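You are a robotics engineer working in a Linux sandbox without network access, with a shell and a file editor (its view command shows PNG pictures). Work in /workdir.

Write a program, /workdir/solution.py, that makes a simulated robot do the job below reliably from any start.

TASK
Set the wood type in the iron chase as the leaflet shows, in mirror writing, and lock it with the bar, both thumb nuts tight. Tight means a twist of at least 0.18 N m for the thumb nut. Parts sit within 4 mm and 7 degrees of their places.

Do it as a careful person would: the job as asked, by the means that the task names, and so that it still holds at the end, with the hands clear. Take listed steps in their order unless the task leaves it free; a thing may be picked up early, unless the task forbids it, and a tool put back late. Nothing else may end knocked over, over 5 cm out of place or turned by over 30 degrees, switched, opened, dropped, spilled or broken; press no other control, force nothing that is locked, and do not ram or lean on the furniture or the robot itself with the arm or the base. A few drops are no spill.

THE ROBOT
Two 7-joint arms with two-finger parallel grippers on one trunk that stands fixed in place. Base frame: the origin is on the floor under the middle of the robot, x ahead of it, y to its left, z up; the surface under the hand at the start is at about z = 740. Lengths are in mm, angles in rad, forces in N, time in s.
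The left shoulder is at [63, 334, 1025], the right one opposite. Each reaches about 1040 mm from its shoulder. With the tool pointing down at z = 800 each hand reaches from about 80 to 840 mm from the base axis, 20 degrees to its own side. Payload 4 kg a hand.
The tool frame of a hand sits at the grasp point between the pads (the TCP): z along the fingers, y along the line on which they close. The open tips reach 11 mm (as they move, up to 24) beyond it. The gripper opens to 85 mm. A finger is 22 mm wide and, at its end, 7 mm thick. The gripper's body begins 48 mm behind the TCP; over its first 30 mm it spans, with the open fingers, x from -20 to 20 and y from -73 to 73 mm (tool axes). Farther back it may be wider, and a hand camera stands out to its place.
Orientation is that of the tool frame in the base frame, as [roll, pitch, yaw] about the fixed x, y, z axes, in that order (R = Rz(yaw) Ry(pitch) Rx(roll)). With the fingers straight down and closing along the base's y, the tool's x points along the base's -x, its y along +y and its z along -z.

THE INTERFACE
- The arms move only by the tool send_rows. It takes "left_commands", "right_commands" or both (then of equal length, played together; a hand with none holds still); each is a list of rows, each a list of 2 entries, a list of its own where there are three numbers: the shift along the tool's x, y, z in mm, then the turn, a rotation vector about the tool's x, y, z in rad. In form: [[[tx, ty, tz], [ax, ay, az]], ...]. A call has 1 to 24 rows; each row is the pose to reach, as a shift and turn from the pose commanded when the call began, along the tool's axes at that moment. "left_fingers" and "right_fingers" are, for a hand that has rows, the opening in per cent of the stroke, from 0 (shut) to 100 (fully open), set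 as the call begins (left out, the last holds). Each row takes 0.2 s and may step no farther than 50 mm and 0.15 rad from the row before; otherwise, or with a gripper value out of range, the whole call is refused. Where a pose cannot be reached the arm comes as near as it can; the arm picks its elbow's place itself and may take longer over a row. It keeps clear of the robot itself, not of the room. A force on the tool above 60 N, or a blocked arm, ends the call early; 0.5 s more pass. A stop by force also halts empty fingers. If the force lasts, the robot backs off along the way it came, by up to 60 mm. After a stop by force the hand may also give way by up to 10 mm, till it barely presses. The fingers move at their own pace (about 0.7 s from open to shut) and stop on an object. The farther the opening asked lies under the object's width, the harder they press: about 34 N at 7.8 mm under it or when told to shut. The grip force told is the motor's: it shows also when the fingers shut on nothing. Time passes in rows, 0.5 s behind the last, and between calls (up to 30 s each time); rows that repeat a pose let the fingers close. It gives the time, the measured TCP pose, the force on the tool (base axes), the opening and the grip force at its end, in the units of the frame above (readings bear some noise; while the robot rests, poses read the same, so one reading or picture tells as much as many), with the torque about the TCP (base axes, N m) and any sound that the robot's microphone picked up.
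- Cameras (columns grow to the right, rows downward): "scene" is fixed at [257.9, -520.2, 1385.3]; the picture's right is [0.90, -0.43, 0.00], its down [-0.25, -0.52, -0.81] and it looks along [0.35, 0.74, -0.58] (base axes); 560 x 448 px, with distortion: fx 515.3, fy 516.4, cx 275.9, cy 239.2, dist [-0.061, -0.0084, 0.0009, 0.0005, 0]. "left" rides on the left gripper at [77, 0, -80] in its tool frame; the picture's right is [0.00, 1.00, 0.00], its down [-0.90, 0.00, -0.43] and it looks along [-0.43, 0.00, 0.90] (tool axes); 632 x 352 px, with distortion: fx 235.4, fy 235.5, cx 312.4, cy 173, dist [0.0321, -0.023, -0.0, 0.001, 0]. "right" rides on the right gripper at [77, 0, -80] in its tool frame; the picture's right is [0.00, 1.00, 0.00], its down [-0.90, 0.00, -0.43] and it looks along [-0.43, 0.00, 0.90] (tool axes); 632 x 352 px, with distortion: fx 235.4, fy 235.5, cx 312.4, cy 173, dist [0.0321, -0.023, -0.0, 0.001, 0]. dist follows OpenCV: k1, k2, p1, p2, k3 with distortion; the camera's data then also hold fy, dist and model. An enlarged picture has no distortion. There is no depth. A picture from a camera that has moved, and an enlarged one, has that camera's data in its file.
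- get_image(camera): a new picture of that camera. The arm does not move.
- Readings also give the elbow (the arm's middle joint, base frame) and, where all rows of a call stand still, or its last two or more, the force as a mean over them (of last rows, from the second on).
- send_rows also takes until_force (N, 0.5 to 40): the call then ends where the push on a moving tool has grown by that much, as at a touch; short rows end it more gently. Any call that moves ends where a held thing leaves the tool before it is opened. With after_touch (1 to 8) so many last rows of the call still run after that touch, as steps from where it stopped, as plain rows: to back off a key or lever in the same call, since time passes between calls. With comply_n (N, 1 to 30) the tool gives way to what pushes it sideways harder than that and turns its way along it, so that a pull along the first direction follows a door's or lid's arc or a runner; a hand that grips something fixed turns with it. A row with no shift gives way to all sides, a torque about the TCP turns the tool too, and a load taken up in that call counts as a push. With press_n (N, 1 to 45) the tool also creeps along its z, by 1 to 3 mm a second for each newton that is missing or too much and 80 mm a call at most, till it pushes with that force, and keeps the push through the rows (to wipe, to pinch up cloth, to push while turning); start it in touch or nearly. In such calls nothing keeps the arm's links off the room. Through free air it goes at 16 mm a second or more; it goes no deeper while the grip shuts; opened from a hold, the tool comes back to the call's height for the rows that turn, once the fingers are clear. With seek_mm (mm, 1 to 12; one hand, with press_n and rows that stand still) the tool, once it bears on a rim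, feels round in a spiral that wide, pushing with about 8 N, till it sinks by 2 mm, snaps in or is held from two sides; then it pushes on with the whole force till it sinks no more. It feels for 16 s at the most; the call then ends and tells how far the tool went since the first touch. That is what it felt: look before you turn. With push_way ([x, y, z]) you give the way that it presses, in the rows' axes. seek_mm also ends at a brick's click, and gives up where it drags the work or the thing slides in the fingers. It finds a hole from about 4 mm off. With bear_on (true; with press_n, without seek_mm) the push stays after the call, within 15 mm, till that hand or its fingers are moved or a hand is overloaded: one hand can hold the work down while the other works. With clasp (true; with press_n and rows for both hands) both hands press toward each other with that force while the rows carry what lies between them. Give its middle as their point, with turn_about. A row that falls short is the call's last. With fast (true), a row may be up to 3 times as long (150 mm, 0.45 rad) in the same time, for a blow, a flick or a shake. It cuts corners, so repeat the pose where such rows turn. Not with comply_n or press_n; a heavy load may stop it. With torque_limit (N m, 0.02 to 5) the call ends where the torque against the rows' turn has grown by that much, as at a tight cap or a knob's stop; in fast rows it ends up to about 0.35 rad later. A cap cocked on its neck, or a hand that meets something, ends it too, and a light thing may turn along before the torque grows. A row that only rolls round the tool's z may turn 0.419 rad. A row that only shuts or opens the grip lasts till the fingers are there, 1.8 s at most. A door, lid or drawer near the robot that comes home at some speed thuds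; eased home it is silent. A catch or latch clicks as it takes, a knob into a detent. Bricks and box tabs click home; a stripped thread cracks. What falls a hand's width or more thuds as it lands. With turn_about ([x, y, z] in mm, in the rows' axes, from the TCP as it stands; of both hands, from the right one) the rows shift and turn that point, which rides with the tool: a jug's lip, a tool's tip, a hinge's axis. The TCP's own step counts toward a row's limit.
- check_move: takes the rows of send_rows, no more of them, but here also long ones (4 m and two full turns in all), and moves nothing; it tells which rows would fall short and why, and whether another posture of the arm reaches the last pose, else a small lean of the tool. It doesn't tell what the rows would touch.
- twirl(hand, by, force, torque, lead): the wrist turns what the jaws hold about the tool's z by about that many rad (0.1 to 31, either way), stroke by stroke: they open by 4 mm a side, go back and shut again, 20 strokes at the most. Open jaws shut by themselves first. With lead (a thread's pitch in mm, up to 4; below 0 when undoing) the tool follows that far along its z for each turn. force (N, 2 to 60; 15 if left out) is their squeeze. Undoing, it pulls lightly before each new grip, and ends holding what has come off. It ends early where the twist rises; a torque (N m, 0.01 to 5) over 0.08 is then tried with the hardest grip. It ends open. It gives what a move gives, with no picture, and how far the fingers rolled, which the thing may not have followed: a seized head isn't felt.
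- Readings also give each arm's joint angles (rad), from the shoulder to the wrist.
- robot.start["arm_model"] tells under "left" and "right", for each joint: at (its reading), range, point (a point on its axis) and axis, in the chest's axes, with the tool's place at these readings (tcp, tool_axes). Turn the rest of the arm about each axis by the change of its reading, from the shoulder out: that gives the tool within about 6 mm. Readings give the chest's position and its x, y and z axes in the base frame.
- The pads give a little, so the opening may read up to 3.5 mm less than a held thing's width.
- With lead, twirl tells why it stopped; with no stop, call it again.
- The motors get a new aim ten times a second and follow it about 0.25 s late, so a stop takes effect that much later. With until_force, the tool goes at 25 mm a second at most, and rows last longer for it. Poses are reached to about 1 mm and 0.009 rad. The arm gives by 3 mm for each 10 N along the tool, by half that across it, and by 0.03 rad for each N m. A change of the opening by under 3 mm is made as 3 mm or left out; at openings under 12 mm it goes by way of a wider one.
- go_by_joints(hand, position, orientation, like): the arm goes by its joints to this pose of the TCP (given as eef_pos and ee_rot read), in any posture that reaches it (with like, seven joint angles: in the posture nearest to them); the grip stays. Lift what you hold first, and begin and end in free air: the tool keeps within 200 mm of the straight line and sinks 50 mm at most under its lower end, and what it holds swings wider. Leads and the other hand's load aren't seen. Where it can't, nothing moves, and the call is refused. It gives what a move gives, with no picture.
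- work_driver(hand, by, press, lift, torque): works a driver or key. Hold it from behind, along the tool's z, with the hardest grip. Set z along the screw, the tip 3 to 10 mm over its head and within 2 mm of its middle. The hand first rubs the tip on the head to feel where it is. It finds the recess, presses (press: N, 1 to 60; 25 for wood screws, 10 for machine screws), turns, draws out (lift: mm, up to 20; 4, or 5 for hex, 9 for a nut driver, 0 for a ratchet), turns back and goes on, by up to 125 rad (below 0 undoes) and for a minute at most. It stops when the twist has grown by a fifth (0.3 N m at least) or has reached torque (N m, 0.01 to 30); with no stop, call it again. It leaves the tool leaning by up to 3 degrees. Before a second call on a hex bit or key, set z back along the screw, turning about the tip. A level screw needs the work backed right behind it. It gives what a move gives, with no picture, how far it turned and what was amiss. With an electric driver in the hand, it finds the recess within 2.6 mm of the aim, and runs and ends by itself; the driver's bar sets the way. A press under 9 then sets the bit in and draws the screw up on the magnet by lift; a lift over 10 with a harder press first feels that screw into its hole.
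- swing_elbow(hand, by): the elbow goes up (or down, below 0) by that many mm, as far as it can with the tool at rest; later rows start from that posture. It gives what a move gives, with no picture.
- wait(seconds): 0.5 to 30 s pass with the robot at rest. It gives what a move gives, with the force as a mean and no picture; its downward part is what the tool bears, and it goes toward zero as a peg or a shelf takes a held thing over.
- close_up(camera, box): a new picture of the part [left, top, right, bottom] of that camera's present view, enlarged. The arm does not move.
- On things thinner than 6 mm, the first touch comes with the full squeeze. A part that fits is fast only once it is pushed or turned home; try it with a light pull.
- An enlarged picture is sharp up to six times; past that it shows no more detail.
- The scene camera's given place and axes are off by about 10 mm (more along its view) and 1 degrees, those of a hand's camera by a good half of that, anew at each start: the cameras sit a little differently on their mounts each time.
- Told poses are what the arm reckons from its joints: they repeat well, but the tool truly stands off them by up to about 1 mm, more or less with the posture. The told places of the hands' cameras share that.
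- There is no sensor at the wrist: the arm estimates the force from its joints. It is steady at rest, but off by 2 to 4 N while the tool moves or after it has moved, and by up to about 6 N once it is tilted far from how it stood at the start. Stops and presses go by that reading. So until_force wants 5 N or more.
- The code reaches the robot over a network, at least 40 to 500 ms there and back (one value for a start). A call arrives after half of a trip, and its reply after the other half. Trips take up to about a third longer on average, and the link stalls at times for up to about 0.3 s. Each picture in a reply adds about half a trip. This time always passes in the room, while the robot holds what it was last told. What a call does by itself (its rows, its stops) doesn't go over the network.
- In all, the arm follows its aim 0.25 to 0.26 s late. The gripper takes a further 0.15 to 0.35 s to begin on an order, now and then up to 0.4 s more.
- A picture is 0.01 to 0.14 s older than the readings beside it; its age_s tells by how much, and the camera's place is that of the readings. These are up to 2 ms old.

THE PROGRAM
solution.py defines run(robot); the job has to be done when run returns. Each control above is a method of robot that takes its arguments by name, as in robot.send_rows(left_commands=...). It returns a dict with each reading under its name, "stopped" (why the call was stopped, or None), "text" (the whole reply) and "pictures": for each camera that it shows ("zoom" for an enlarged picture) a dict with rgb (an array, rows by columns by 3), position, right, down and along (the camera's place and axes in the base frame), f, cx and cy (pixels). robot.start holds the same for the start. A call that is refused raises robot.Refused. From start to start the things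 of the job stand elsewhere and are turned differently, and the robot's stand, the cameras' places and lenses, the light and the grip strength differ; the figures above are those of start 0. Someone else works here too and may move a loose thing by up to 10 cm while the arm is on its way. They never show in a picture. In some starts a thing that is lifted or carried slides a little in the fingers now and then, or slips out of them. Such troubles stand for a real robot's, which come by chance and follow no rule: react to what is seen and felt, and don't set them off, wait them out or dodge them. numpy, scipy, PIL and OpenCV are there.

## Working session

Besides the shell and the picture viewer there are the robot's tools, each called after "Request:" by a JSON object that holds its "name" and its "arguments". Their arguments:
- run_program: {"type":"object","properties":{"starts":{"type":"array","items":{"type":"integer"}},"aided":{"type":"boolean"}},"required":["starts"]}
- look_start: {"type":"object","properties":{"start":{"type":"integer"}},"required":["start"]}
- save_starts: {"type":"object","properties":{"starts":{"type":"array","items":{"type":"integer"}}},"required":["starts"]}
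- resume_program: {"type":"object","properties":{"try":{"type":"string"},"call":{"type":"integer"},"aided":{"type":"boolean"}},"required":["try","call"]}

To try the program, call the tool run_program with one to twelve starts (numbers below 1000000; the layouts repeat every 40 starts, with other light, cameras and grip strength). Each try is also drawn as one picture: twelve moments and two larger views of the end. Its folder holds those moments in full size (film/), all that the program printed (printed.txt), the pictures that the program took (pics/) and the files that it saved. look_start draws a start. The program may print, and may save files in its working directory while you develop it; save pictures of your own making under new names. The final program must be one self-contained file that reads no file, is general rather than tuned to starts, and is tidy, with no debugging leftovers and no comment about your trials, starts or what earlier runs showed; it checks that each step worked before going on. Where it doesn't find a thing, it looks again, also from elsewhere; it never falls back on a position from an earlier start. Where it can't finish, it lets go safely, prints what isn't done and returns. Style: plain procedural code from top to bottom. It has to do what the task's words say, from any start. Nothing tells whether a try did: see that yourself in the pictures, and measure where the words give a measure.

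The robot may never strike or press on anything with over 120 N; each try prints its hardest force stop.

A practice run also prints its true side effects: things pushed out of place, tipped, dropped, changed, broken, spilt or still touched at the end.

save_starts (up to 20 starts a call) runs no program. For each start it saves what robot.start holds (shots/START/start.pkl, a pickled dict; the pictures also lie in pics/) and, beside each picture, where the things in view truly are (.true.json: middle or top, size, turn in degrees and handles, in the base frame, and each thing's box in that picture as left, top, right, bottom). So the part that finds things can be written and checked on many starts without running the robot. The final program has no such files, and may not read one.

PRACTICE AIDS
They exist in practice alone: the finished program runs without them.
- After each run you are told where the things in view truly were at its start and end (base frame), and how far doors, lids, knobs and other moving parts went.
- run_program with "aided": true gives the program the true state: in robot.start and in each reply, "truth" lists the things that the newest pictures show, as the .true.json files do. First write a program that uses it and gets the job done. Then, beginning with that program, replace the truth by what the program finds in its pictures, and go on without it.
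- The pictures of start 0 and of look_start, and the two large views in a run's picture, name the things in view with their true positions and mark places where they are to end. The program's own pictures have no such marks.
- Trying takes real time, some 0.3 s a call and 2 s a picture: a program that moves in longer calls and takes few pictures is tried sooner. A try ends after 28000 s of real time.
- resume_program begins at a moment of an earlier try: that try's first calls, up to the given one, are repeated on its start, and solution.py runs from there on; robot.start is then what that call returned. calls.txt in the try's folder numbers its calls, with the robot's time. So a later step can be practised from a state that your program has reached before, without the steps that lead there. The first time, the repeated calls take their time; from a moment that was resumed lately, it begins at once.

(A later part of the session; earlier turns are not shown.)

```bash
cd /workdir; ls; ls runs | tail -5; wc -l dev/p*.py; cat runs/017_start2/log.txt | cut -c1-220 | tail -120
```

```text
dev
pics
runs
shots
solution.py
start0
016_start26
016_start29
016_start4
016_start6
017_start2
   79 dev/p1.py
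  120 dev/p2.py
  141 dev/p3.py
  142 dev/p4.py
  110 dev/p5.py
  140 dev/p6.py
  253 dev/p7.py
  169 dev/p8.py
  309 dev/p9.py
 1463 total
108 note ('N', array([ 483.4, -104. ,  760.4]), 2, 0.72) True  
118 note ('U', array([497.6, 230.1, 760.8]), 2, 0.77) True  
126 note ('K', array([683.6, 254.1, 760.6]), 0, 0.82) True  
133 note ('nut', array([752.7, 169.5, 757.2]), 1, 0.69) True  
142 note ('nut', array([ 648.6, -118.7,  757.8]), 1, 0.81) True  
150 note ('A', array([576.4, 276.2, 760.4]), 0, 0.8) True  
159 note ('H', array([364.6,  29.1, 751.4]), 0, 0.75) True  
167 note ('O', array([771.6, -47.5, 760.3]), 0, 0.81) True  
180 note ('red leaf', array([747.9, 305.7, 751.8]), 0, 0.82) True  
185 note ('T', array([528.1, 374.6, 751.2]), 0, 0.87) True  
185 survey ['left', 'right'] [('bar', 0.62), ('Y', 0.61), ('green leaf', 0.74), ('N', 0.72), ('U', 0.77), ('K', 0.82), ('nut', 0.69), ('nut', 0.81), ('A', 0.8), ('H', 0.75), ('O', 0.81), ('red leaf', 0.82), ('T', 0.87)] 
185 plan T T [528.08 374.56 751.16] ('left', True, np.float64(2.0), np.float64(20.0))  
188 pick T left [-0.3   0.03  0.05] m0.79 #0
198 grip T [0.28 0.05 0.34] [ 0.02 -1.03  0.01] m0.88 #1
198 chase [-0.19 -0.77  0.  ] -0.12 m0.82 #2
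204 lower [ 0.2   0.27 -0.15] [0.7, 0.2, 1.7] None  
206 slide [0.37 0.24 0.45] [0.0, 1.9, 0.4] None  
209 sits T [0.05 1.03 1.07] [-0.5  -0.27 -0.  ] m0.77 #3
209 plan H H [364.63  29.14 751.44] ('left', True, np.float64(2.9), np.float64(26.0))  
216 pick H left [0.4  0.09 0.07] m0.76 #4
226 grip H [ 1.04  0.11 -0.2 ] [ 0.06  0.2  -0.07] m0.76 #5
226 chase [0.24 0.76 0.  ] 0.03 m0.96 #6
231 lower [ 0.37  0.3  -0.06] [-1.4, 0.4, 1.0] None  
233 slide [-0.71 -0.23  0.62] [-0.4, 3.2, -0.8] None  
237 sits H [-0.2  -0.11  0.7 ] [-0.02 -0.48  0.35] m0.64 #7
237 plan A A [576.35 276.23 760.44] ('left', True, np.float64(2.5), np.float64(26.0))  
241 pick A left [0.72 0.02 0.12] m0.81 #8
255 grip A [-0.69  0.    0.54] [ 0.07 -2.19 -0.02] m0.74 #9
255 chase [ 0.   -0.14  0.  ] 0.07 m0.93 #10
260 lower [ 0.07  0.29 -0.12] [-0.2, 0.6, 1.5] None  
263 slide [1.44 0.03 0.68] [0.5, 3.5, 0.5] None  
266 sits A [ 0.08 -0.92  0.38] [-0.13 -1.51 -0.01] m0.83 #11
266 plan N N [ 483.41 -104.    760.38] ('left', True, np.float64(2.8), np.float64(26.0))  
278 pick N left [ 0.27 -0.23  0.23] m0.71 #12
288 grip N [-0.71  0.1  -0.27] [ 0.09 -2.71 -0.07] m0.76 #13
288 chase [-0.45  0.08  0.  ] -0.01 m0.93 #14
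293 lower [-0.38 -0.55 -0.01] [0.6, 0.5, 2.6] None  
295 slide [-1.46 -0.18  0.66] [0.5, 2.6, 0.7] None  
299 sits N [ 0.49 -0.18  0.46] [ 0.31  0.7  -0.04] m0.66 #15
299 plan K K [683.64 254.09 760.64] ('left', True, np.float64(2.9), np.float64(26.0))  
312 pick K left [-0.06  0.17  0.12] m0.86 #16
320 grip K [-0.52 -0.01  1.04] [ 0.04 -1.16 -0.  ] m0.72 #17
320 chase [ 1.01 -0.15  0.  ] -0.16 m0.78 #18
325 lower [ 0.31  0.26 -0.16] [0.4, 1.5, 1.7] None  
327 slide [1.02 0.08 0.64] [0.6, 3.5, 2.0] None  
331 sits K [-0.32 -0.67  0.24] [-0.21 -1.9   0.02] m0.78 #19
331 plan red leaf red leaf [747.92 305.74 751.83] ('left', True, np.float64(2.1), np.float64(23.5))  
340 pick red leaf left [0.15 0.77 0.06] m0.79 #20
350 grip red leaf [ 1.38  0.05 -0.09] [-0.04  0.43 -0.07] m0.75 #21
350 chase [-0.2 -0.4  0. ] 0.07 m0.85 #22
355 lower [ 0.76 -0.03  0.6 ] [2.1, 1.6, 0.5] None  
357 slide [0.25 0.94 0.7 ] [1.8, 3.1, -0.8] None  
361 sits red leaf [-0.02  0.16  0.95] [-0.81 -0.07 -0.04] m0.80 #23
361 plan Y Y [ 759.94 -137.57  760.64] ('right', False, np.float64(9.0), np.float64(26.0))  
377 pick Y right [1.54 0.04 0.23] m0.77 #24
398 grip Y [-0.96 -0.38  0.54] [-0.09 -2.48  0.06] m0.82 #25
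423 note ('Y', array([392.9,  60.1, 751.2]), 1, 0.83) True  
423 plan Y Y [392.94  60.11 751.23] ('left', True, np.float64(2.9), np.float64(26.0))  
428 pick Y left [-0.44  0.13  0.1 ] m0.77 #26
438 grip Y [0.8  0.11 0.19] [-0.01  0.54  0.05] m0.78 #27
438 chase [-1.13  0.45  0.  ] -0.16 m0.65 #28
443 lower [ 0.17  0.   -0.07] [0.4, 1.0, 1.3] None  
445 slide [1.38 0.28 0.63] [1.2, 3.4, -0.4] None  
449 sits Y [1.27 0.27 0.76] [-0.12 -0.25  0.31] m0.62 #29
449 plan O O [771.62 -47.53 760.34] ('right', True, np.float64(6.9), np.float64(26.0))  
458 pick O right [1.3  0.55 0.28] m0.83 #30
470 grip O [-1.8  -0.35  0.3 ] [-0.19 -1.45  0.07] m0.76 #31
470 chase [1.54 0.84 0.  ] 0.12 m0.57 #32
475 lower [-0.49 -0.24  0.75] [-3.2, -0.7, 1.1] None  
477 slide [ 0.51 -0.66  0.75] [-2.9, 2.3, -0.7] None  
481 sits O [1.85 0.22 0.88] [-0.18  0.32  0.52] m0.76 #33
481 plan U U [497.65 230.12 760.82] ('left', True, np.float64(3.0), np.float64(26.0))  
490 pick U left [ 0.07  0.07 -0.03] m0.91 #34
501 grip U [-1.32 -0.    1.08] [ 0.09 -0.11 -0.16] m0.82 #35
501 chase [-0.26 -0.93  0.  ] 0.19 m0.79 #36
506 lower [ 0.5   0.46 -0.23] [0.5, -0.1, 1.0] None  
508 slide [0.69 0.48 0.56] [1.8, 2.5, 0.1] None  
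512 sits U [-1.07 -0.56  0.38] [ 0.16 -0.34 -0.22] m0.77 #37
512 plan green leaf green leaf [ 693.87 -111.4   760.29] ('right', True, np.float64(5.1), np.float64(26.0))  
520 pick green leaf right [-0.55 -0.52 -0.03] m0.16 #38
557 note ('bar', array([481.6,  81. , 760.9]), 0, 0.61) True  
563 note ('green leaf', array([638.8, -50.8, 760.4]), 0, 0.69) True  
570 note ('nut', array([752.4, 169.1, 756.8]), 0, 0.56) True  
570 plan green leaf green leaf [638.77 -50.84 760.43] ('left', True, np.float64(2.7), np.float64(26.0))  
574 pick green leaf left [-0.05  0.09  0.3 ] m0.84 #39
588 grip green leaf [-0.91  0.04  0.5 ] [ 0.02 -1.38 -0.02] m0.63 #40
588 chase [-0.33  0.01  0.  ] 0.02 m0.79 #41
594 lower [ 0.05 -0.24 -0.24] [0.2, 0.1, 0.2] None  
596 slide [ 1.14 -0.2   0.25] [-0.7, 1.1, 0.7] None  
599 sits green leaf [-0.33 -0.54  0.83] [-0.88 -1.92 -0.12] m0.74 #42
599 plan bar bar [481.59  81.03 760.89] ('left', True, np.float64(3.2), np.float64(42.0))  
612 pick bar left [ 0.07 -0.41  0.1 ] m0.56 #43
622 grip bar [-0.49  0.15  0.44] [ 0.06 -1.85 -0.09] m0.65 #44
622 chase [0.  0.4 0. ] -0.03 m0.86 #45
627 lower [ 0.41 -0.28  1.7 ] [-0.4, 0.8, 2.6] None  
631 sits bar [0.43 0.31 0.43] [ 2.33 -0.21  0.01] m0.40 #46
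631 plan nut nut [752.38 169.08 756.8 ] ('left', True, np.float64(3.2), np.float64(25.6))  
640 pick nut left [ 0.09 -0.28 -0.05] m0.86 #47
650 grip nut [-0.2  -0.02  0.71] [0.03 0.17 0.01] m0.73 #48
650 chase [ 0.32 -0.79  0.  ] -0.02 m0.92 #49
654 lower [-0.    0.12  0.57] [-1.6, -0.1, 3.8] None  
663 start 110.00 None None 7.00 23.50 [3.2, -1.8, -10.2]  
670 lower [-0.6   1.32  1.07] [-0.8, 3.2, -0.9] None  
678 start 110.00 None None 7.00 23.50 [0.8, 2.9, -9.7]  
684 lower [-1.4   0.92  1.47] [-3.7, 2.9, -2.8] None  
688 start 25.92 stopped in row 7 (left hand): the torque grew by the amount asked; the commanded pose is now the measured one None 7.00 23.50 [1.3, -0.8, -14.8]  
692 lower [0.3  0.82 1.37] [-1.4, 2.0, -3.9] None  
701 start 110.00 None None 7.00 23.50 [0.4, 1.3, -10.7]  
707 lower [-0.4  -0.48  1.87] [-2.8, 2.9, 0.9] None  
712 start 30.99 stopped in row 8 (left hand): the torque grew by the amount asked; the commanded pose is now the measured one None 7.00 23.50 [2.7, -0.1, -14.7]  
716 lower [-0.3   1.32  2.17] [-7.4, 5.4, -1.0] None  
726 start 110.00 None None 7.00 23.50 [0.7, 3.9, -10.5]  
734 EVENT send_rows stopped in row 5 (left hand): the held thing left the tool; the commanded pose is now the measured one ['stopped in row 5 (left hand): the held thing left the tool; the commanded pose is now the measu
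743 note None False  
743 plan nut nut [ 648.56 -118.65  757.81] ('left', True, np.float64(3.0), np.float64(25.6))  
748 pick nut left [ 0.35 -0.57 -0.06] m0.64 #50
758 grip nut [0.53 0.09 0.19] [-0.01  0.45 -0.  ] m0.84 #51
758 chase [-0.16 -0.31  0.  ] 0.03 m0.02 #52
761 grip nut [-0.36  0.06  0.56] [0.01 1.43 0.  ] m0.78 #53
773 note ('nut', array([ 648.5, -117.8,  757.4]), 2, 0.65) True  
```

```bash
cd /workdir; cat dev/p1.py dev/p2.py dev/p3.py dev/log.py
```

```text
"""Set THANK / YOU in mirror writing in the iron chase and lock it with the bar and nuts.

Lengths are in mm, angles in rad, poses are 4 x 4 matrices in the base frame.
"""
from functools import lru_cache
from itertools import product
from types import SimpleNamespace as Record

import cv2
import numpy as np
from numpy.lib.stride_tricks import sliding_window_view
from scipy.ndimage import distance_transform_edt
from scipy.spatial.transform import Rotation

DEG = np.pi / 180
X, Y, Z = np.eye(3)


class Unfinished(Exception):
    """The job cannot be carried on."""


# ---------------------------------------------------------------- poses

def unit(v):
    return v / np.maximum(np.linalg.norm(v, axis=-1, keepdims=True), 1e-9)


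def wrap(angle):
    return (angle + np.pi) % (2 * np.pi) - np.pi


def turn(vector):
    """The pose that turns by this rotation vector."""
    pose = np.eye(4)
    pose[:3, :3] = cv2.Rodrigues(np.asarray(vector, float))[0]
    return pose


def shift(vector):
    pose = np.eye(4)
    pose[:3, 3] = vector
    return pose


def inverse(pose):
    return np.linalg.inv(pose)


def apply(pose, points):
    return np.asarray(points) @ pose[:3, :3].T + pose[:3, 3]


def rotation_vector(pose):
    return Rotation.from_matrix(pose[:3, :3]).as_rotvec()


def heading(vector):
    return np.arctan2(vector[1], vector[0])


def direction(angle):
    return np.array([np.cos(angle), np.sin(angle), 0.0])


def swing(start, end):
    """The rotation vector of the shortest turn from one unit vector to another."""
    axis = np.cross(start, end)
    return unit(axis) * np.arctan2(np.linalg.norm(axis), start @ end)


def flat_pose(point, yaw):
    return shift(point) @ turn(Z * yaw)


def nudge(values):
    """A small change of pose; turns are given as the way they move a point 50 mm out."""
    return shift(values[:3]) @ turn(values[3:6] / 50)


# ---------------------------------------------------------------- the arms

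UPPER_ARM, FOREARM, HAND_LENGTH = 420.8, 314.4, 309.5
REACH = 722                      # shoulder to wrist, with the elbow still a little bent
WRIST_ROLL = 2.88
SHOULDER = {"left": np.array([60.0, 330, 1025]), "right": np.array([60.0, -330, 1025])}
JOINT_SIGNS = {"left": np.array([-1, 1, 1, 1, 1, 1, 1]), "right": np.array([1, 1, -1, 1, -1, 1, -1])}
FINGERS_DOWN = turn(Y * np.pi)
STROKE = 85.0


def wrist_offset(hand, tool):
    return tool[:3, 3] - HAND_LENGTH * tool[:3, 2] - SHOULDER[hand]


def joint_angles(hand, tool):
    """The joint angles for a tool pose, with the elbow up."""
    arm = wrist_offset(hand, tool)
    span = np.linalg.norm(arm)
    elbow = np.arccos(np.clip((span ** 2 - UPPER_ARM ** 2 - FOREARM ** 2) / (2 * UPPER_ARM * FOREARM), -1, 0.99))
    lean = np.arccos(arm[2] / span) - np.arctan2(FOREARM * np.sin(elbow), UPPER_ARM + FOREARM * np.cos(elbow))
    rest = (turn(Z * heading(arm)) @ turn(Y * (lean + elbow))).T @ tool
    wrist = [np.arctan2(rest[1, 2], rest[0, 2]), np.arccos(rest[2, 2]), np.arctan2(-rest[2, 1], rest[2, 0])]
    return JOINT_SIGNS[hand] * np.array([heading(arm), lean, 0, elbow] + wrist)


def strain(hand, tool):
    """How near a pose is to the arm's limits: 0 is at ease, infinite out of reach."""
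    span = np.linalg.norm(wrist_offset(hand, tool))
    if not 270 < span < REACH:
        return np.inf
    sideways, bend, roll = abs(joint_angles(hand, tool)[4:])
    if sideways > 1.3 or not 0.25 < bend < 1.95 or roll > WRIST_ROLL:
        return np.inf
    return max(0, 1 - (REACH - span) / 25) + max(0, 1 - (WRIST_ROLL - roll) / 0.4)


def command(cell, control, **arguments):
    cell.reading = getattr(cell.robot, control)(**arguments)
    return cell.reading


def tool_pose(cell, hand):
    pose = shift(cell.reading[hand + "_eef_pos"])
    pose[:3, :3] = Rotation.from_euler("xyz", cell.reading[hand + "_ee_rot"]).as_matrix()
    return pose


def opening(cell, hand):
    return cell.reading[hand + "_gripper_width"]


def follow(cell, hand, poses, **options):
    """Send the tool through poses. Tells why it stopped early, or None."""
    for first in range(0, len(poses), 20):
        leg, start = poses[first:first + 20], cell.aim[hand]
        steps = [inverse(start) @ pose for pose in leg]
        rows = [[step[:3, 3].tolist(), rotation_vector(step).tolist()] for step in steps]
        stopped = command(cell, "send_rows", **{hand + "_commands": rows}, **options)["stopped"]
        if stopped or "press_n" in options:
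            cell.aim[hand] = tool_pose(cell, hand)
            return stopped
        cell.aim[hand] = leg[-1]
    return None


def line(start, end, step):
    """Poses along the straight way from start to end."""
    way, spin = end[:3, 3] - start[:3, 3], rotation_vector(inverse(start) @ end)
    count = int(max(np.linalg.norm(way) / step, np.linalg.norm(spin) / 0.12)) + 1
    return [shift(way * share) @ start @ turn(spin * share) for share in np.arange(1, count + 1) / count]


def move(cell, hand, pose, step=25, **options):
    return follow(cell, hand, line(cell.aim[hand], pose, step), **options)


def move_by(cell, hand, way, step=25, **options):
    return move(cell, hand, shift(way) @ cell.aim[hand], step, **options)


def sweep(cell, hand, start, end):
    """Poses from start to end that turn the hand the way round that the wrist allows."""
    tilts = [swing(-Z, pose[:3, 2]) for pose in (start, end)]
    yaws = [heading(-(turn(-tilt) @ pose)[:3, 0]) for tilt, pose in zip(tilts, (start, end))]
    joints = JOINT_SIGNS[hand] * (joint_angles(hand, end) - cell.reading[hand + "_joint angles"])
    expected = joints[0] + joints[2] + joints[4] * 0.3 - joints[6]
    spin = expected + wrap(yaws[1] - yaws[0] - expected)
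    way, lean = end[:3, 3] - start[:3, 3], tilts[1] - tilts[0]
    count = int(max(np.linalg.norm(way) / 40, (abs(spin) + np.linalg.norm(lean)) / 0.14)) + 1
    return [shift(start[:3, 3] + way * share) @ turn(tilts[0] + lean * share)
            @ turn(Z * (yaws[0] + spin * share)) @ FINGERS_DOWN for share in np.arange(1, count + 1) / count]


def fingers(hand, width):
    """The option of a move that sets the fingers to a width."""
    return {hand + "_fingers": float(np.clip(width / STROKE * 100, 0, 100))}


def set_fingers(cell, hand, width):
    follow(cell, hand, [cell.aim[hand]], **fingers(hand, width))


def lag(cell, hand):
    """How far the tool is from its aim; a turn counts as at 100 mm out."""
    error = inverse(cell.aim[hand]) @ tool_pose(cell, hand)
    return max(np.linalg.norm(error[:3, 3]), 100 * np.linalg.norm(rotation_vector(error)))


def reset_posture(cell, hand):
    """Put the elbow back up and the tool on its aim."""
    pose = cell.aim[hand]
    try:
        command(cell, "go_by_joints", hand=hand, position=pose[:3, 3].tolist(), like=joint_angles(hand, pose).tolist(),
                orientation=Rotation.from_matrix(pose[:3, :3]).as_euler("xyz").tolist())
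    except cell.robot.Refused:
        pass
    if lag(cell, hand) > 3:
        cell.aim[hand] = tool_pose(cell, hand)

# ---------------------------------------------------------------- shapes of the parts
#
# The chase's frame lies in the middle of its top, as in the leaflet's view from above:
# x runs along the slots, away from the studs, and y points to the upper line.
# Every other part has its frame in the middle of its body, z up when it lies right.

TABLE = 740.0
BOARD = np.array([300.0, 440.0, 9.0])
CHASE = np.array([168.0, 168.0, 18.0])
SLOT_LENGTH, SLOT_WIDTH, SLOT_DEPTH, SLOT_Y = 136.0, 27.1, 9.3, 24.0
STUDS = np.array([[-55.5, 68.0, 11.0], [-55.5, -68.0, 11.0]])
BLOCK_LENGTH, BLOCK_HEIGHT, RELIEF = 26.0, 21.4, 1.6
NUT_RADIUS, NUT_HEIGHT, HEAD_HEIGHT, COLLAR_RADIUS, BORE = 12.8, 16.0, 10.0, 6.5, 3.2
PLATE, HANDLE, TONGUE = np.array([162.0, 24, 5]), np.array([42.0, 12, 14.5]), np.array([25.0, 24, 8.5])

# The two lines, each from the closed end of its slot toward the bar.
LINES = {SLOT_Y: ["T", "H", "A", "N", "K"], -SLOT_Y: ["red leaf", "Y", "O", "U", "green leaf"]}
WIDTH = {"T": 20, "H": 22, "A": 24, "N": 23, "K": 21,
         "red leaf": 23.5, "Y": 22, "O": 20.5, "U": 20.5, "green leaf": 23.5}


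def mirrored(half):
    return half + [(-x, y) for x, y in half[::-1] if x]


def half_turned(half):
    return half + [(-x, -y) for x, y in half]


def rectangle(size, x=0.0, y=0.0):
    return [(x + i * size[0] / 2, y + j * size[1] / 2) for i, j in ((1, -1), (1, 1), (-1, 1), (-1, -1))]


def circle(radius, x=0.0, count=12):
    return [(x + radius * np.cos(a), radius * np.sin(a)) for a in np.arange(count) * 2 * np.pi / count]


# Outlines of the raised faces, anticlockwise; holes run the other way.
LEAF = [mirrored([(0.4, -10.8), (0.5, -6.7), (6.8, -7.1), (6.1, -4.7), (10.0, -0.9), (8.9, 0.1), (9.6, 3.6),
                  (6.8, 2.8), (5.9, 4.0), (3.4, 2.0), (4.0, 7.2), (2.2, 6.8), (0, 10.7)])]
GLYPHS = {
    "T": [mirrored([(1.6, -10.4), (1.6, 7.2), (7.9, 7.2), (7.9, 10.4)])],
    "H": [mirrored([(5.7, -1.6), (5.7, -10.4), (8.9, -10.4), (8.9, 10.4), (5.7, 10.4), (5.7, 1.6)])],
    "A": [mirrored([(5.0, -5.5), (7.2, -10.4), (9.9, -10.4), (9.9, -8.4), (1.9, 10.4)]),
          [(0, 6.4), (3.7, -2.3), (-3.7, -2.3)]],
    "N": [half_turned([(-6.2, -10.4), (6.2, 5.2), (6.2, -10.4), (9.4, -10.4), (9.4, 10.4)])],
    "K": [[(5.2, -10.4), (8.4, -10.4), (8.4, 10.4), (5.2, 10.4), (5.2, 1.2), (-4.3, 10.4), (-8.4, 10.4),
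           (-0.4, 1.9), (-8.4, -10.4), (-4.8, -10.4), (2.3, -0.8), (5.2, -3.5)]],
    "Y": [mirrored([(1.6, -10.4), (1.6, -1.2), (8.9, 9.1), (8.9, 10.4), (5.8, 10.4), (0, 2.3)])],
    "O": [mirrored([(0, -10.5), (3.6, -9.9), (5.9, -8.5), (7.6, -6), (8.2, -3.3), (8.2, 3.3), (7.6, 6),
                    (5.9, 8.5), (3.6, 9.9), (0, 10.5)]),
          mirrored([(0, 7.2), (2.4, 6.8), (4.4, 4.9), (5, 2.8), (5, -2.8), (4.4, -4.9), (2.4, -6.8), (0, -7.2)])],
    "U": [mirrored([(0, -10.5), (3.7, -9.9), (6.1, -8.3), (7.7, -5.9), (8.2, -3), (8.2, 10.4), (5, 10.4),
                    (5, -2.6), (4.3, -4.9), (2.4, -6.6), (0, -7.1)])],
    "red leaf": LEAF, "green leaf": LEAF}

# When an edge shows: by whether its face and its wall look toward the camera (no/no, no/yes, yes/no, yes/yes).
CORNER, RIM, FOOT, SKYLINE, FLAT = range(5)
SHOWS = np.array([[0, 1, 1, 1], [0, 0, 1, 0], [0, 0, 0, 1], [0, 1, 1, 0], [0, 0, 1, 1]], bool)


def ring(polygon, z, face, rule, spacing, sign=0):
    """Edge samples round a level polygon. A row is: point, tangent, face normal, wall normal, rule, sign.

    The sign is 1 where the picture gets brighter along the wall's normal, -1 where darker, 0 if unknown.
    """
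    corners = np.c_[np.array(polygon, float), np.full(len(polygon), z)]
    rows = []
    for a, b in zip(corners, np.roll(corners, -1, axis=0)):
        count, tangent = int(np.linalg.norm(b - a) / spacing + 0.5), unit(b - a)
        rows += [np.r_[a + (b - a) * (i + 0.5) / count, tangent, face, np.cross(tangent, Z), rule, sign]
                 for i in range(count)]
    return np.reshape(rows, (-1, 14))


def relief(polygon, low, high, spacing, sign):
    """The outline of a dark raised shape: its rim where the wall is hidden, else the wall's foot."""
    return np.vstack([ring(polygon, high, Z, RIM, spacing, sign), ring(polygon, low, Z, FOOT, spacing, sign)])


def prism(polygon, low, high, spacing, upright=CORNER):
    corners = np.c_[np.array(polygon, float), np.zeros(len(polygon))]
    walls = np.cross(unit(np.roll(corners, -1, axis=0) - corners), Z)
    count = int((high - low) / spacing + 0.5)
    posts = [np.r_[corner + Z * (low + (high - low) * (i + 0.5) / count), Z, walls[k - 1], walls[k], upright, 0]
             for k, corner in enumerate(corners) for i in range(count)]
    return np.vstack([ring(polygon, high, Z, CORNER, spacing), ring(polygon, low, -Z, CORNER, spacing)] + posts)


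def block_edges(name):
    top = BLOCK_HEIGHT / 2
    body = prism(rectangle((WIDTH.get(name, 22), BLOCK_LENGTH)), -top, top, 3)
    return np.vstack([body] + [relief(outline, top, top + RELIEF, 2.5, 1) for outline in GLYPHS.get(name, [])])


def nut_edges():
    top, bore = NUT_HEIGHT / 2, circle(BORE)[::-1]
    collar = prism(circle(COLLAR_RADIUS, count=16), -top, top - HEAD_HEIGHT, 2.5, SKYLINE)
    return np.vstack([prism(circle(NUT_RADIUS, count=24), top - HEAD_HEIGHT, top, 3, SKYLINE),
                      collar[collar[:, 2] < top - HEAD_HEIGHT - 0.1],
                      ring(bore, top, Z, FLAT, 1.7), ring(bore, -top, -Z, FLAT, 1.7)])


def bar_edges():
    top = PLATE[2] / 2
    plate = prism(rectangle(PLATE), -top, top, 4)
    plate = plate[(abs(plate[:, 0]) < PLATE[0] / 2 - 3) | (abs(plate[:, 1]) < PLATE[1] / 2 - 3)]
    holes = [ring(circle(BORE, x)[::-1], top * side, Z * side, FLAT, 1.7) for x in STUDS[:, 1] for side in (1, -1)]
    lumps = np.vstack([prism(rectangle(HANDLE), top, top + HANDLE[2], 3)]
                      + [prism(rectangle(TONGUE, x), -top - TONGUE[2], -top, 3) for x in LINES])
    return np.vstack([plate, lumps[abs(lumps[:, 2]) > top + 0.1]] + holes)


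def chase_edges():
    body = relief(rectangle(CHASE), -CHASE[2], 0, 7, 1)
    body = body[abs(body[:, :2]).min(axis=1) < CHASE[0] / 2 - 8]
    slots = [relief(rectangle((SLOT_LENGTH, SLOT_WIDTH), 0, y)[::-1], -SLOT_DEPTH, 0, 5, 1) for y in LINES]
    return np.vstack([body] + slots)


EDGES = {name: block_edges(name) for name in list(GLYPHS) + ["block"]}
EDGES.update(nut=nut_edges(), bar=bar_edges(), chase=chase_edges())



def lattice(low, high, spacing):
    """Points on the faces of a box."""
    counts = np.ceil((np.array(high) - low) / spacing).astype(int) + 1
    points = np.array(list(product(*map(np.linspace, low, high, counts))))
    return points[((points == low) | (points == high)).any(axis=1)]


# The room that the parts take, as boxes: (pose of the middle, size).
SOLIDS = {name: [(shift(Z * RELIEF / 2), (width, BLOCK_LENGTH, BLOCK_HEIGHT + RELIEF))] for name, width in WIDTH.items()}
SOLIDS["block"] = [(np.eye(4), (22, BLOCK_LENGTH, 22))]
SOLIDS["nut"] = [(flat_pose(Z * (NUT_HEIGHT - HEAD_HEIGHT) / 2, yaw), (24.2, 10, HEAD_HEIGHT))
                 for yaw in np.arange(0, 180, 45) * DEG] + [(np.eye(4), (10.5, 10.5, NUT_HEIGHT))]
SOLIDS["bar"] = ([(np.eye(4), PLATE), (shift(Z * (PLATE[2] + HANDLE[2]) / 2), HANDLE)]
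                 + [(shift([x, 0, -(PLATE[2] + TONGUE[2]) / 2]), TONGUE) for x in LINES])
SOLIDS["chase"] = [(shift(-Z * CHASE[2] / 2), CHASE)] + [(shift(stud * [1, 1, 0.5]), (6, 6, stud[2])) for stud in STUDS]


import pickle, time as _time
np.set_printoptions(precision=2, suppress=True, linewidth=200)
_N = [0]; _CELL = [None]; _LOGF = [None]
_command = command
def command(cell, control, **arguments):
    _CELL[0] = cell
    r = _command(cell, control, **arguments)
    extra = [l for l in r['text'].split('\n') if 'sound' in l or 'thud' in l or 'left the tool' in l]
    if r['stopped'] and not ('until_force' in arguments or 'torque_limit' in arguments) or extra:
        LOG('EVENT', control, r['stopped'], extra)
    return r
def LOG(*a, match=None, view=None):
    if _LOGF[0] is None: _LOGF[0] = open('log.txt', 'w')
    tag = ''
    if view is not None:
        v, name, pose = view
        im = np.clip(np.nan_to_num(v.image), 0, 255).astype(np.uint8)
        pickle.dump((dict(vars(v), image=v.image.astype(np.float16)), name, pose), open('v%03d.pkl' % _N[0], 'wb'))
        tag = '#%d' % _N[0]; _N[0] += 1
    t = _CELL[0].reading['time'] if _CELL[0] else 0
    print('%.0f' % t, *[('%.2f' % x if isinstance(x, float) else x) for x in a], '' if match is None else 'm%.2f' % match, tag, file=_LOGF[0], flush=True)
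_inspect = note
def note(cell, part):
    r = _inspect(cell, part)
    LOG('note', part and (part.name, part.pose[:3, 3].round(1), round(np.arccos(min(1, part.pose[2, 2])) / DEG), round(part.match, 2)), r)
    return r
```

```bash
cd /workdir; cat dev/p4.py dev/p5.py
```

```text
# ---------------------------------------------------------------- pictures

def camera_pose(picture):
    pose = shift(picture["position"])
    pose[:3, :3] = Rotation.from_matrix(np.c_[picture["right"], picture["down"], picture["along"]]).as_matrix()
    return pose


def project(view, points):
    """Pixels of points given in the camera's frame."""
    return points[..., :2] / np.maximum(points[..., 2:], 1) * view.focus + view.centre


def sample(image, pixels):
    return cv2.remap(image, pixels.astype(np.float32), None, cv2.INTER_LINEAR, borderValue=[np.nan] * 3)


def take_view(cell, hand, point, zoom):
    """An enlarged picture from a hand's camera, round a point."""
    wide = cell.robot.start["pictures"][hand]
    size = np.array(wide["rgb"].shape[1::-1])
    ray = apply(inverse(tool_pose(cell, hand) @ cell.mount[hand]), point)
    half = size / zoom / 2
    middle = np.clip(ray[:2] / ray[2] * wide["f"] + [wide["cx"], wide["cy"]], half, size - half)
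    picture = cell.robot.close_up(camera=hand, box=np.r_[middle - half, middle + half].tolist())["pictures"]["zoom"]
    tool = camera_pose(picture) @ inverse(cell.told_mount[hand])
    view = Record(image=cv2.GaussianBlur(picture["rgb"].astype(np.float32), (0, 0), 0.7), focus=picture["f"],
                  centre=np.array([picture["cx"], picture["cy"]]), tool=tool, camera=tool @ cell.mount[hand])
    return without(view, finger_shapes(tool, opening(cell, hand)))


def without(view, shapes):
    """The view with convex things blanked out, each given by its corners."""
    image = view.image.copy()
    for points in shapes:
        points = apply(inverse(view.camera), points)
        if points[:, 2].min() > 10:
            cv2.fillConvexPoly(image, cv2.convexHull(project(view, points).astype(np.int32)), [np.nan] * 3)
    return Record(**{**vars(view), "image": image})


def finger_shapes(tool, width):
    points = gripper_points(round(width))
    return [apply(tool, points[(points[:, 2] > -35) & (side * points[:, 1] > 0)]) for side in (1, -1)]


def flatten(view, plane, half, scale):
    """The view drawn on the x-y plane of a pose: columns follow its x, rows its y."""
    axes = [np.arange(-reach, reach + scale / 2, scale) for reach in half]
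    grid = np.dstack(np.meshgrid(*axes) + (np.zeros((len(axes[1]), len(axes[0]))),))
    image, shrink = view.image, scale * view.focus / abs(view.camera[2, 3] - plane[2, 3])
    if shrink > 1.5:
        image = cv2.GaussianBlur(image, (0, 0), 0.4 * shrink)
    return sample(image, project(view, apply(inverse(view.camera) @ plane, grid)))


def blueness(image):
    return (image[..., 2] - image[..., 0]) / (image[..., 2] + image[..., 0] + 10)


# ---------------------------------------------------------------- fitting shapes to edges

def visible_edges(name, view, pose):
    """A part's edge samples that the camera sees, with their pixels and normals; the pose is in its frame."""
    edges = EDGES[name]
    toward = unit(inverse(pose)[:3, 3] - edges[:, :3])
    face, wall = (toward * edges[:, 6:9]).sum(axis=1), (toward * edges[:, 9:12]).sum(axis=1)
    end_on = abs((toward * edges[:, 3:6]).sum(axis=1)) > 0.97
    shown = SHOWS[edges[:, 12].astype(int), 2 * (face > 0) + (wall > 0)] & ~end_on
    edges, toward = edges[shown], toward[shown]
    if name in ("nut", "bar"):
        sight = edges[:, None, :3] + toward[:, None] * np.arange(2, 18, 3)[:, None]
        edges = edges[gaps(sight, SOLIDS[name]) > -0.4]
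    pixels = project(view, apply(pose, edges[:, :3]))
    tangent = unit(project(view, apply(pose, edges[:, :3] + edges[:, 3:6])) - pixels)
    return edges, pixels, np.c_[-tangent[:, 1], tangent[:, 0]]


def find_edges(name, view, pose, reach):
    """Where the picture shows each sample's edge, within reach mm of where the pose puts it."""
    edges, pixels, normals = visible_edges(name, view, pose)
    if not len(edges):
        return None
    mm = apply(pose, edges[:, :3])[:, 2] / view.focus
    steps = np.linspace(-1, 1, 2 * int(np.clip(reach / mm.mean(), 3, 60)) + 1)
    stride = steps[1] - steps[0]
    offsets = np.r_[-1 - 2 * stride, -1 - stride, steps, 1 + stride, 1 + 2 * stride] * (reach / mm)[:, None]
    profile = np.log(sample(view.image, pixels[:, None] + normals[:, None] * offsets[..., None]) + 25)
    change = profile[:, 2:] - profile[:, :-2]
    inside = np.isfinite(change).all(axis=(1, 2))
    change = np.nan_to_num(change)
    strength = np.linalg.norm(change, axis=2) * (change.sum(axis=2) * edges[:, 13:] >= 0)
    peak = (strength[:, 1:-1] >= strength[:, :-2]) & (strength[:, 1:-1] > strength[:, 2:])
    merit = np.minimum(strength[:, 1:-1], 0.35 + 0.1 * strength[:, 1:-1]) * peak * (1 - 0.6 * steps ** 2)
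    best, each = merit.argmax(axis=1) + 1, np.arange(len(edges))
    before, at, after = strength[each, best - 1], strength[each, best], strength[each, best + 1]
    fine = np.clip(0.5 * (before - after) / np.minimum(before - 2 * at + after, -1e-6), -0.5, 0.5)
    offset = (steps[best - 1] + fine * stride) * reach
    weight = np.clip((at - 0.03) / 0.15, 0, 1) * (merit.max(axis=1) > 0)
    return Record(points=edges[inside, :3], normals=normals[inside], mm=mm[inside], offset=offset[inside],
                  pixels=(pixels + normals * (offset / mm)[:, None])[inside], weight=weight[inside])


def fit_edges(name, views, place, spread, reaches):
    """Find the values for which place(values, view), a pose in the camera's frame, fits the views.

    spread tells how far each value may be from nought. Gives the values and the share of edges that match.
    """
    spread = np.array(spread, float)
    values, free = np.zeros(len(spread)), np.flatnonzero(spread)
    for reach in reaches:
        found = [(view, find_edges(name, view, place(values, view), reach)) for view in views]
        found = [(view, seen) for view, seen in found if seen is not None and len(seen.points)]
        if not found:
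            return values, 0.0

        def misses(trial):
            return np.concatenate([((project(view, apply(place(trial, view), seen.points)) - seen.pixels)
                                    * seen.normals).sum(axis=1) * seen.mm for view, seen in found])

        weight, miss = np.concatenate([seen.weight for _, seen in found]), misses(values)
        slopes = np.array([(misses(values + 0.01 * np.eye(len(values))[i]) - miss) / 0.01 for i in free]).T
        step, prior = np.zeros(len(free)), spread[free] ** -2
        for scale in np.array([0.6, 0.35, 0.2, 0.2]) * reach:
            trust = weight / (1 + ((miss + slopes @ step) / scale) ** 2) ** 2 / (2 * scale) ** 2
            step = -np.linalg.solve(slopes.T * trust @ slopes + np.diag(prior),
                                    slopes.T * trust @ miss + prior * values[free])
        values[free] += step
    return values, float(np.mean(weight * np.exp(-((miss + slopes @ step) / 0.45) ** 2)))


def fit_pose(name, views, pose, spread, reaches, axes=np.eye(4)):
    """Refine the pose of a part. The spread is for shifts and turns along the axes of a given pose."""
    pivot = shift(pose[:3, 3] - axes[:3, 3]) @ axes
    own = inverse(pivot) @ pose

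    def moved(values):
        return pivot @ nudge(values) @ own

    values, match = fit_edges(name, views, lambda v, view: inverse(view.camera) @ moved(v), spread, reaches)
    return moved(values), match


# ---------------------------------------------------------------- room to move

TRAVEL_HEIGHT = 850.0
LEAFLET_LEAN, LEAFLET_SIZE = 32 * DEG, np.array([200.0, 420, 315])
NEIGHBOUR_HEIGHT = 26.0          # of the things right of the board, above its top
WALL_GAP = 425.0                 # from the board's middle to the wall on its left


@lru_cache(maxsize=64)
def gripper_points(width, play=0):
    """Points on the outside of the gripper, in the tool's frame; each finger may open by play."""
    tip, inner = finger_tip(width), width / 2 + play
    crank = 0.8 * (1 - 2 * inner / STROKE)
    knuckle = np.array([37 + 31.5 * np.cos(crank) + 4 * np.sin(crank), -86 + 33 * np.sin(crank)])
    link = np.linspace([inner + 32, tip - 51], knuckle, 4)
    finger = [([-11, width / 2, tip - 22], [11, inner + 7, tip], 5.5),
              ([-7, inner + 7, tip - 37], [7, inner + 13, tip - 6], 8),
              ([-14, inner, tip - 51], [14, inner + 30, tip - 37], 15)]
    body = [([-20, -42, -85], [20, 42, -48], 28), ([-53, -17, -122], [-30, 17, -85], 25),
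            ([66, -13, -116], [100, 13, -83], 34), ([35, -45, -165], [80, 45, -135], 45),
            ([-42, -42, -250], [42, 42, -100], 50)]
    points = np.vstack([lattice(*piece) for piece in finger] + [np.c_[np.full(4, x), link] for x in (-16, 16)])
    return np.vstack([points, points * [1, -1, 1]] + [lattice(*piece) for piece in body])


def finger_tip(width):
    """How far the tips reach beyond the TCP; they swing on an arc."""
    return np.sqrt(57.15 ** 2 - (width / 2 - 6.2) ** 2) - 33.5


def gaps(points, boxes):
    """The least distance from each set of points to any of the boxes, up to 100; below nought inside."""
    columns = np.ascontiguousarray(points.reshape(-1, 3).T, np.float32)
    least = np.full(columns.shape[1], 100, np.float32)
    for pose, size in boxes:
        into = np.float32(inverse(pose))
        outside = abs(into[:3, :3] @ columns + into[:3, 3:]) - np.float32(size)[:, None] / 2
        least = np.minimum(least, outside.max(axis=0))
    return least.reshape(points.shape[:-1]).min(axis=-1)


def corners(solids):
    return np.vstack([apply(pose, np.array(list(product((-0.5, 0.5), repeat=3))) * size) for pose, size in solids])


def solids(name, pose):
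    return [(pose @ middle, size) for middle, size in SOLIDS[name]]


def shapes(parts):
    return [corners(solids(part.name, part.pose)) for part in parts]


def obstacles(cell, but=None):
    return cell.fixtures + [solid for part in cell.parts if part is not but for solid in solids(part.name, part.pose)]


def travel(cell, hand, pose, load=np.zeros((0, 3)), **options):
    """Bring the tool and the points of its load to a pose, above all else. Tells why it stopped early, or None."""
    start, points = cell.aim[hand], np.vstack([gripper_points(STROKE / 2, STROKE / 4), load])
    for height in TRAVEL_HEIGHT + np.array([0, 30, 60, 100]):
        first, last = [shift(Z * max(0, height - end[2, 3])) @ end for end in (start, pose)]
        way = sweep(cell, hand, first, last)
        if gaps(np.array([apply(tool, points) for tool in way]), obstacles(cell)).min() > 12:
            break
    stopped = follow(cell, hand, (line(start, first, 25) if first[2, 3] > start[2, 3] else []) + way, **options)
    if stopped:
        return stopped
    if abs(cell.reading[hand + "_joint angles"][2]) > 0.35 or lag(cell, hand) > 3:
        reset_posture(cell, hand)
    return move(cell, hand, pose, 15) if np.linalg.norm(cell.aim[hand] - pose) > 0.01 else None


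def park(cell, hand):
    """Put a hand out of the way, high up on its own side."""
    side = np.sign(SHOULDER[hand][1])
    travel(cell, hand, flat_pose([330, 360 * side, 1060], np.pi) @ FINGERS_DOWN)


def use_hand(cell, hand):
    if cell.hand != hand:
        park(cell, cell.hand)
        cell.hand = hand


def sighting(cell, hand, point, offset):
    """A free tool pose from which the camera shows a point from about this offset, or None."""
    outward, options = unit((point - SHOULDER[hand]) * [1, 1, 0]), []
    for back, lean, roll in product((0, 30, 60, 100, 150), np.arange(0, 37, 12) * DEG, np.arange(-150, 151, 20) * DEG):
        tool = turn(np.cross(outward, Z) * lean) @ turn(Z * (heading(-outward) + roll)) @ FINGERS_DOWN
        tool = shift(point + offset - outward * back - (tool @ cell.mount[hand])[:3, 3]) @ tool
        ray = apply(inverse(tool @ cell.mount[hand]), point)
        across, down = ray[:2] / ray[2]
        if abs(across) < 0.9 and -0.5 < down < 0.02 and strain(hand, tool) < np.inf:
            twist = abs(joint_angles(hand, tool)[6] - cell.reading[hand + "_joint angles"][6])
            options.append((back / 30 + lean + 0.5 * abs(across) + abs(down + 0.3) + 0.15 * twist, tool))
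    points, boxes = gripper_points(STROKE), obstacles(cell)
    options.sort(key=lambda option: option[0])
    return next((tool for _, tool in options if gaps(apply(tool, points), boxes) > 25), None)


def look(cell, hand, point, offset, zoom):
    """Go and take a view of a point. Gives a list, empty where the arm cannot get there."""
    tool = sighting(cell, hand, point, offset)
    if tool is None:
        return []
    use_hand(cell, hand)
    return [] if travel(cell, hand, tool, **fingers(hand, STROKE)) else [take_view(cell, hand, point, zoom)]
```

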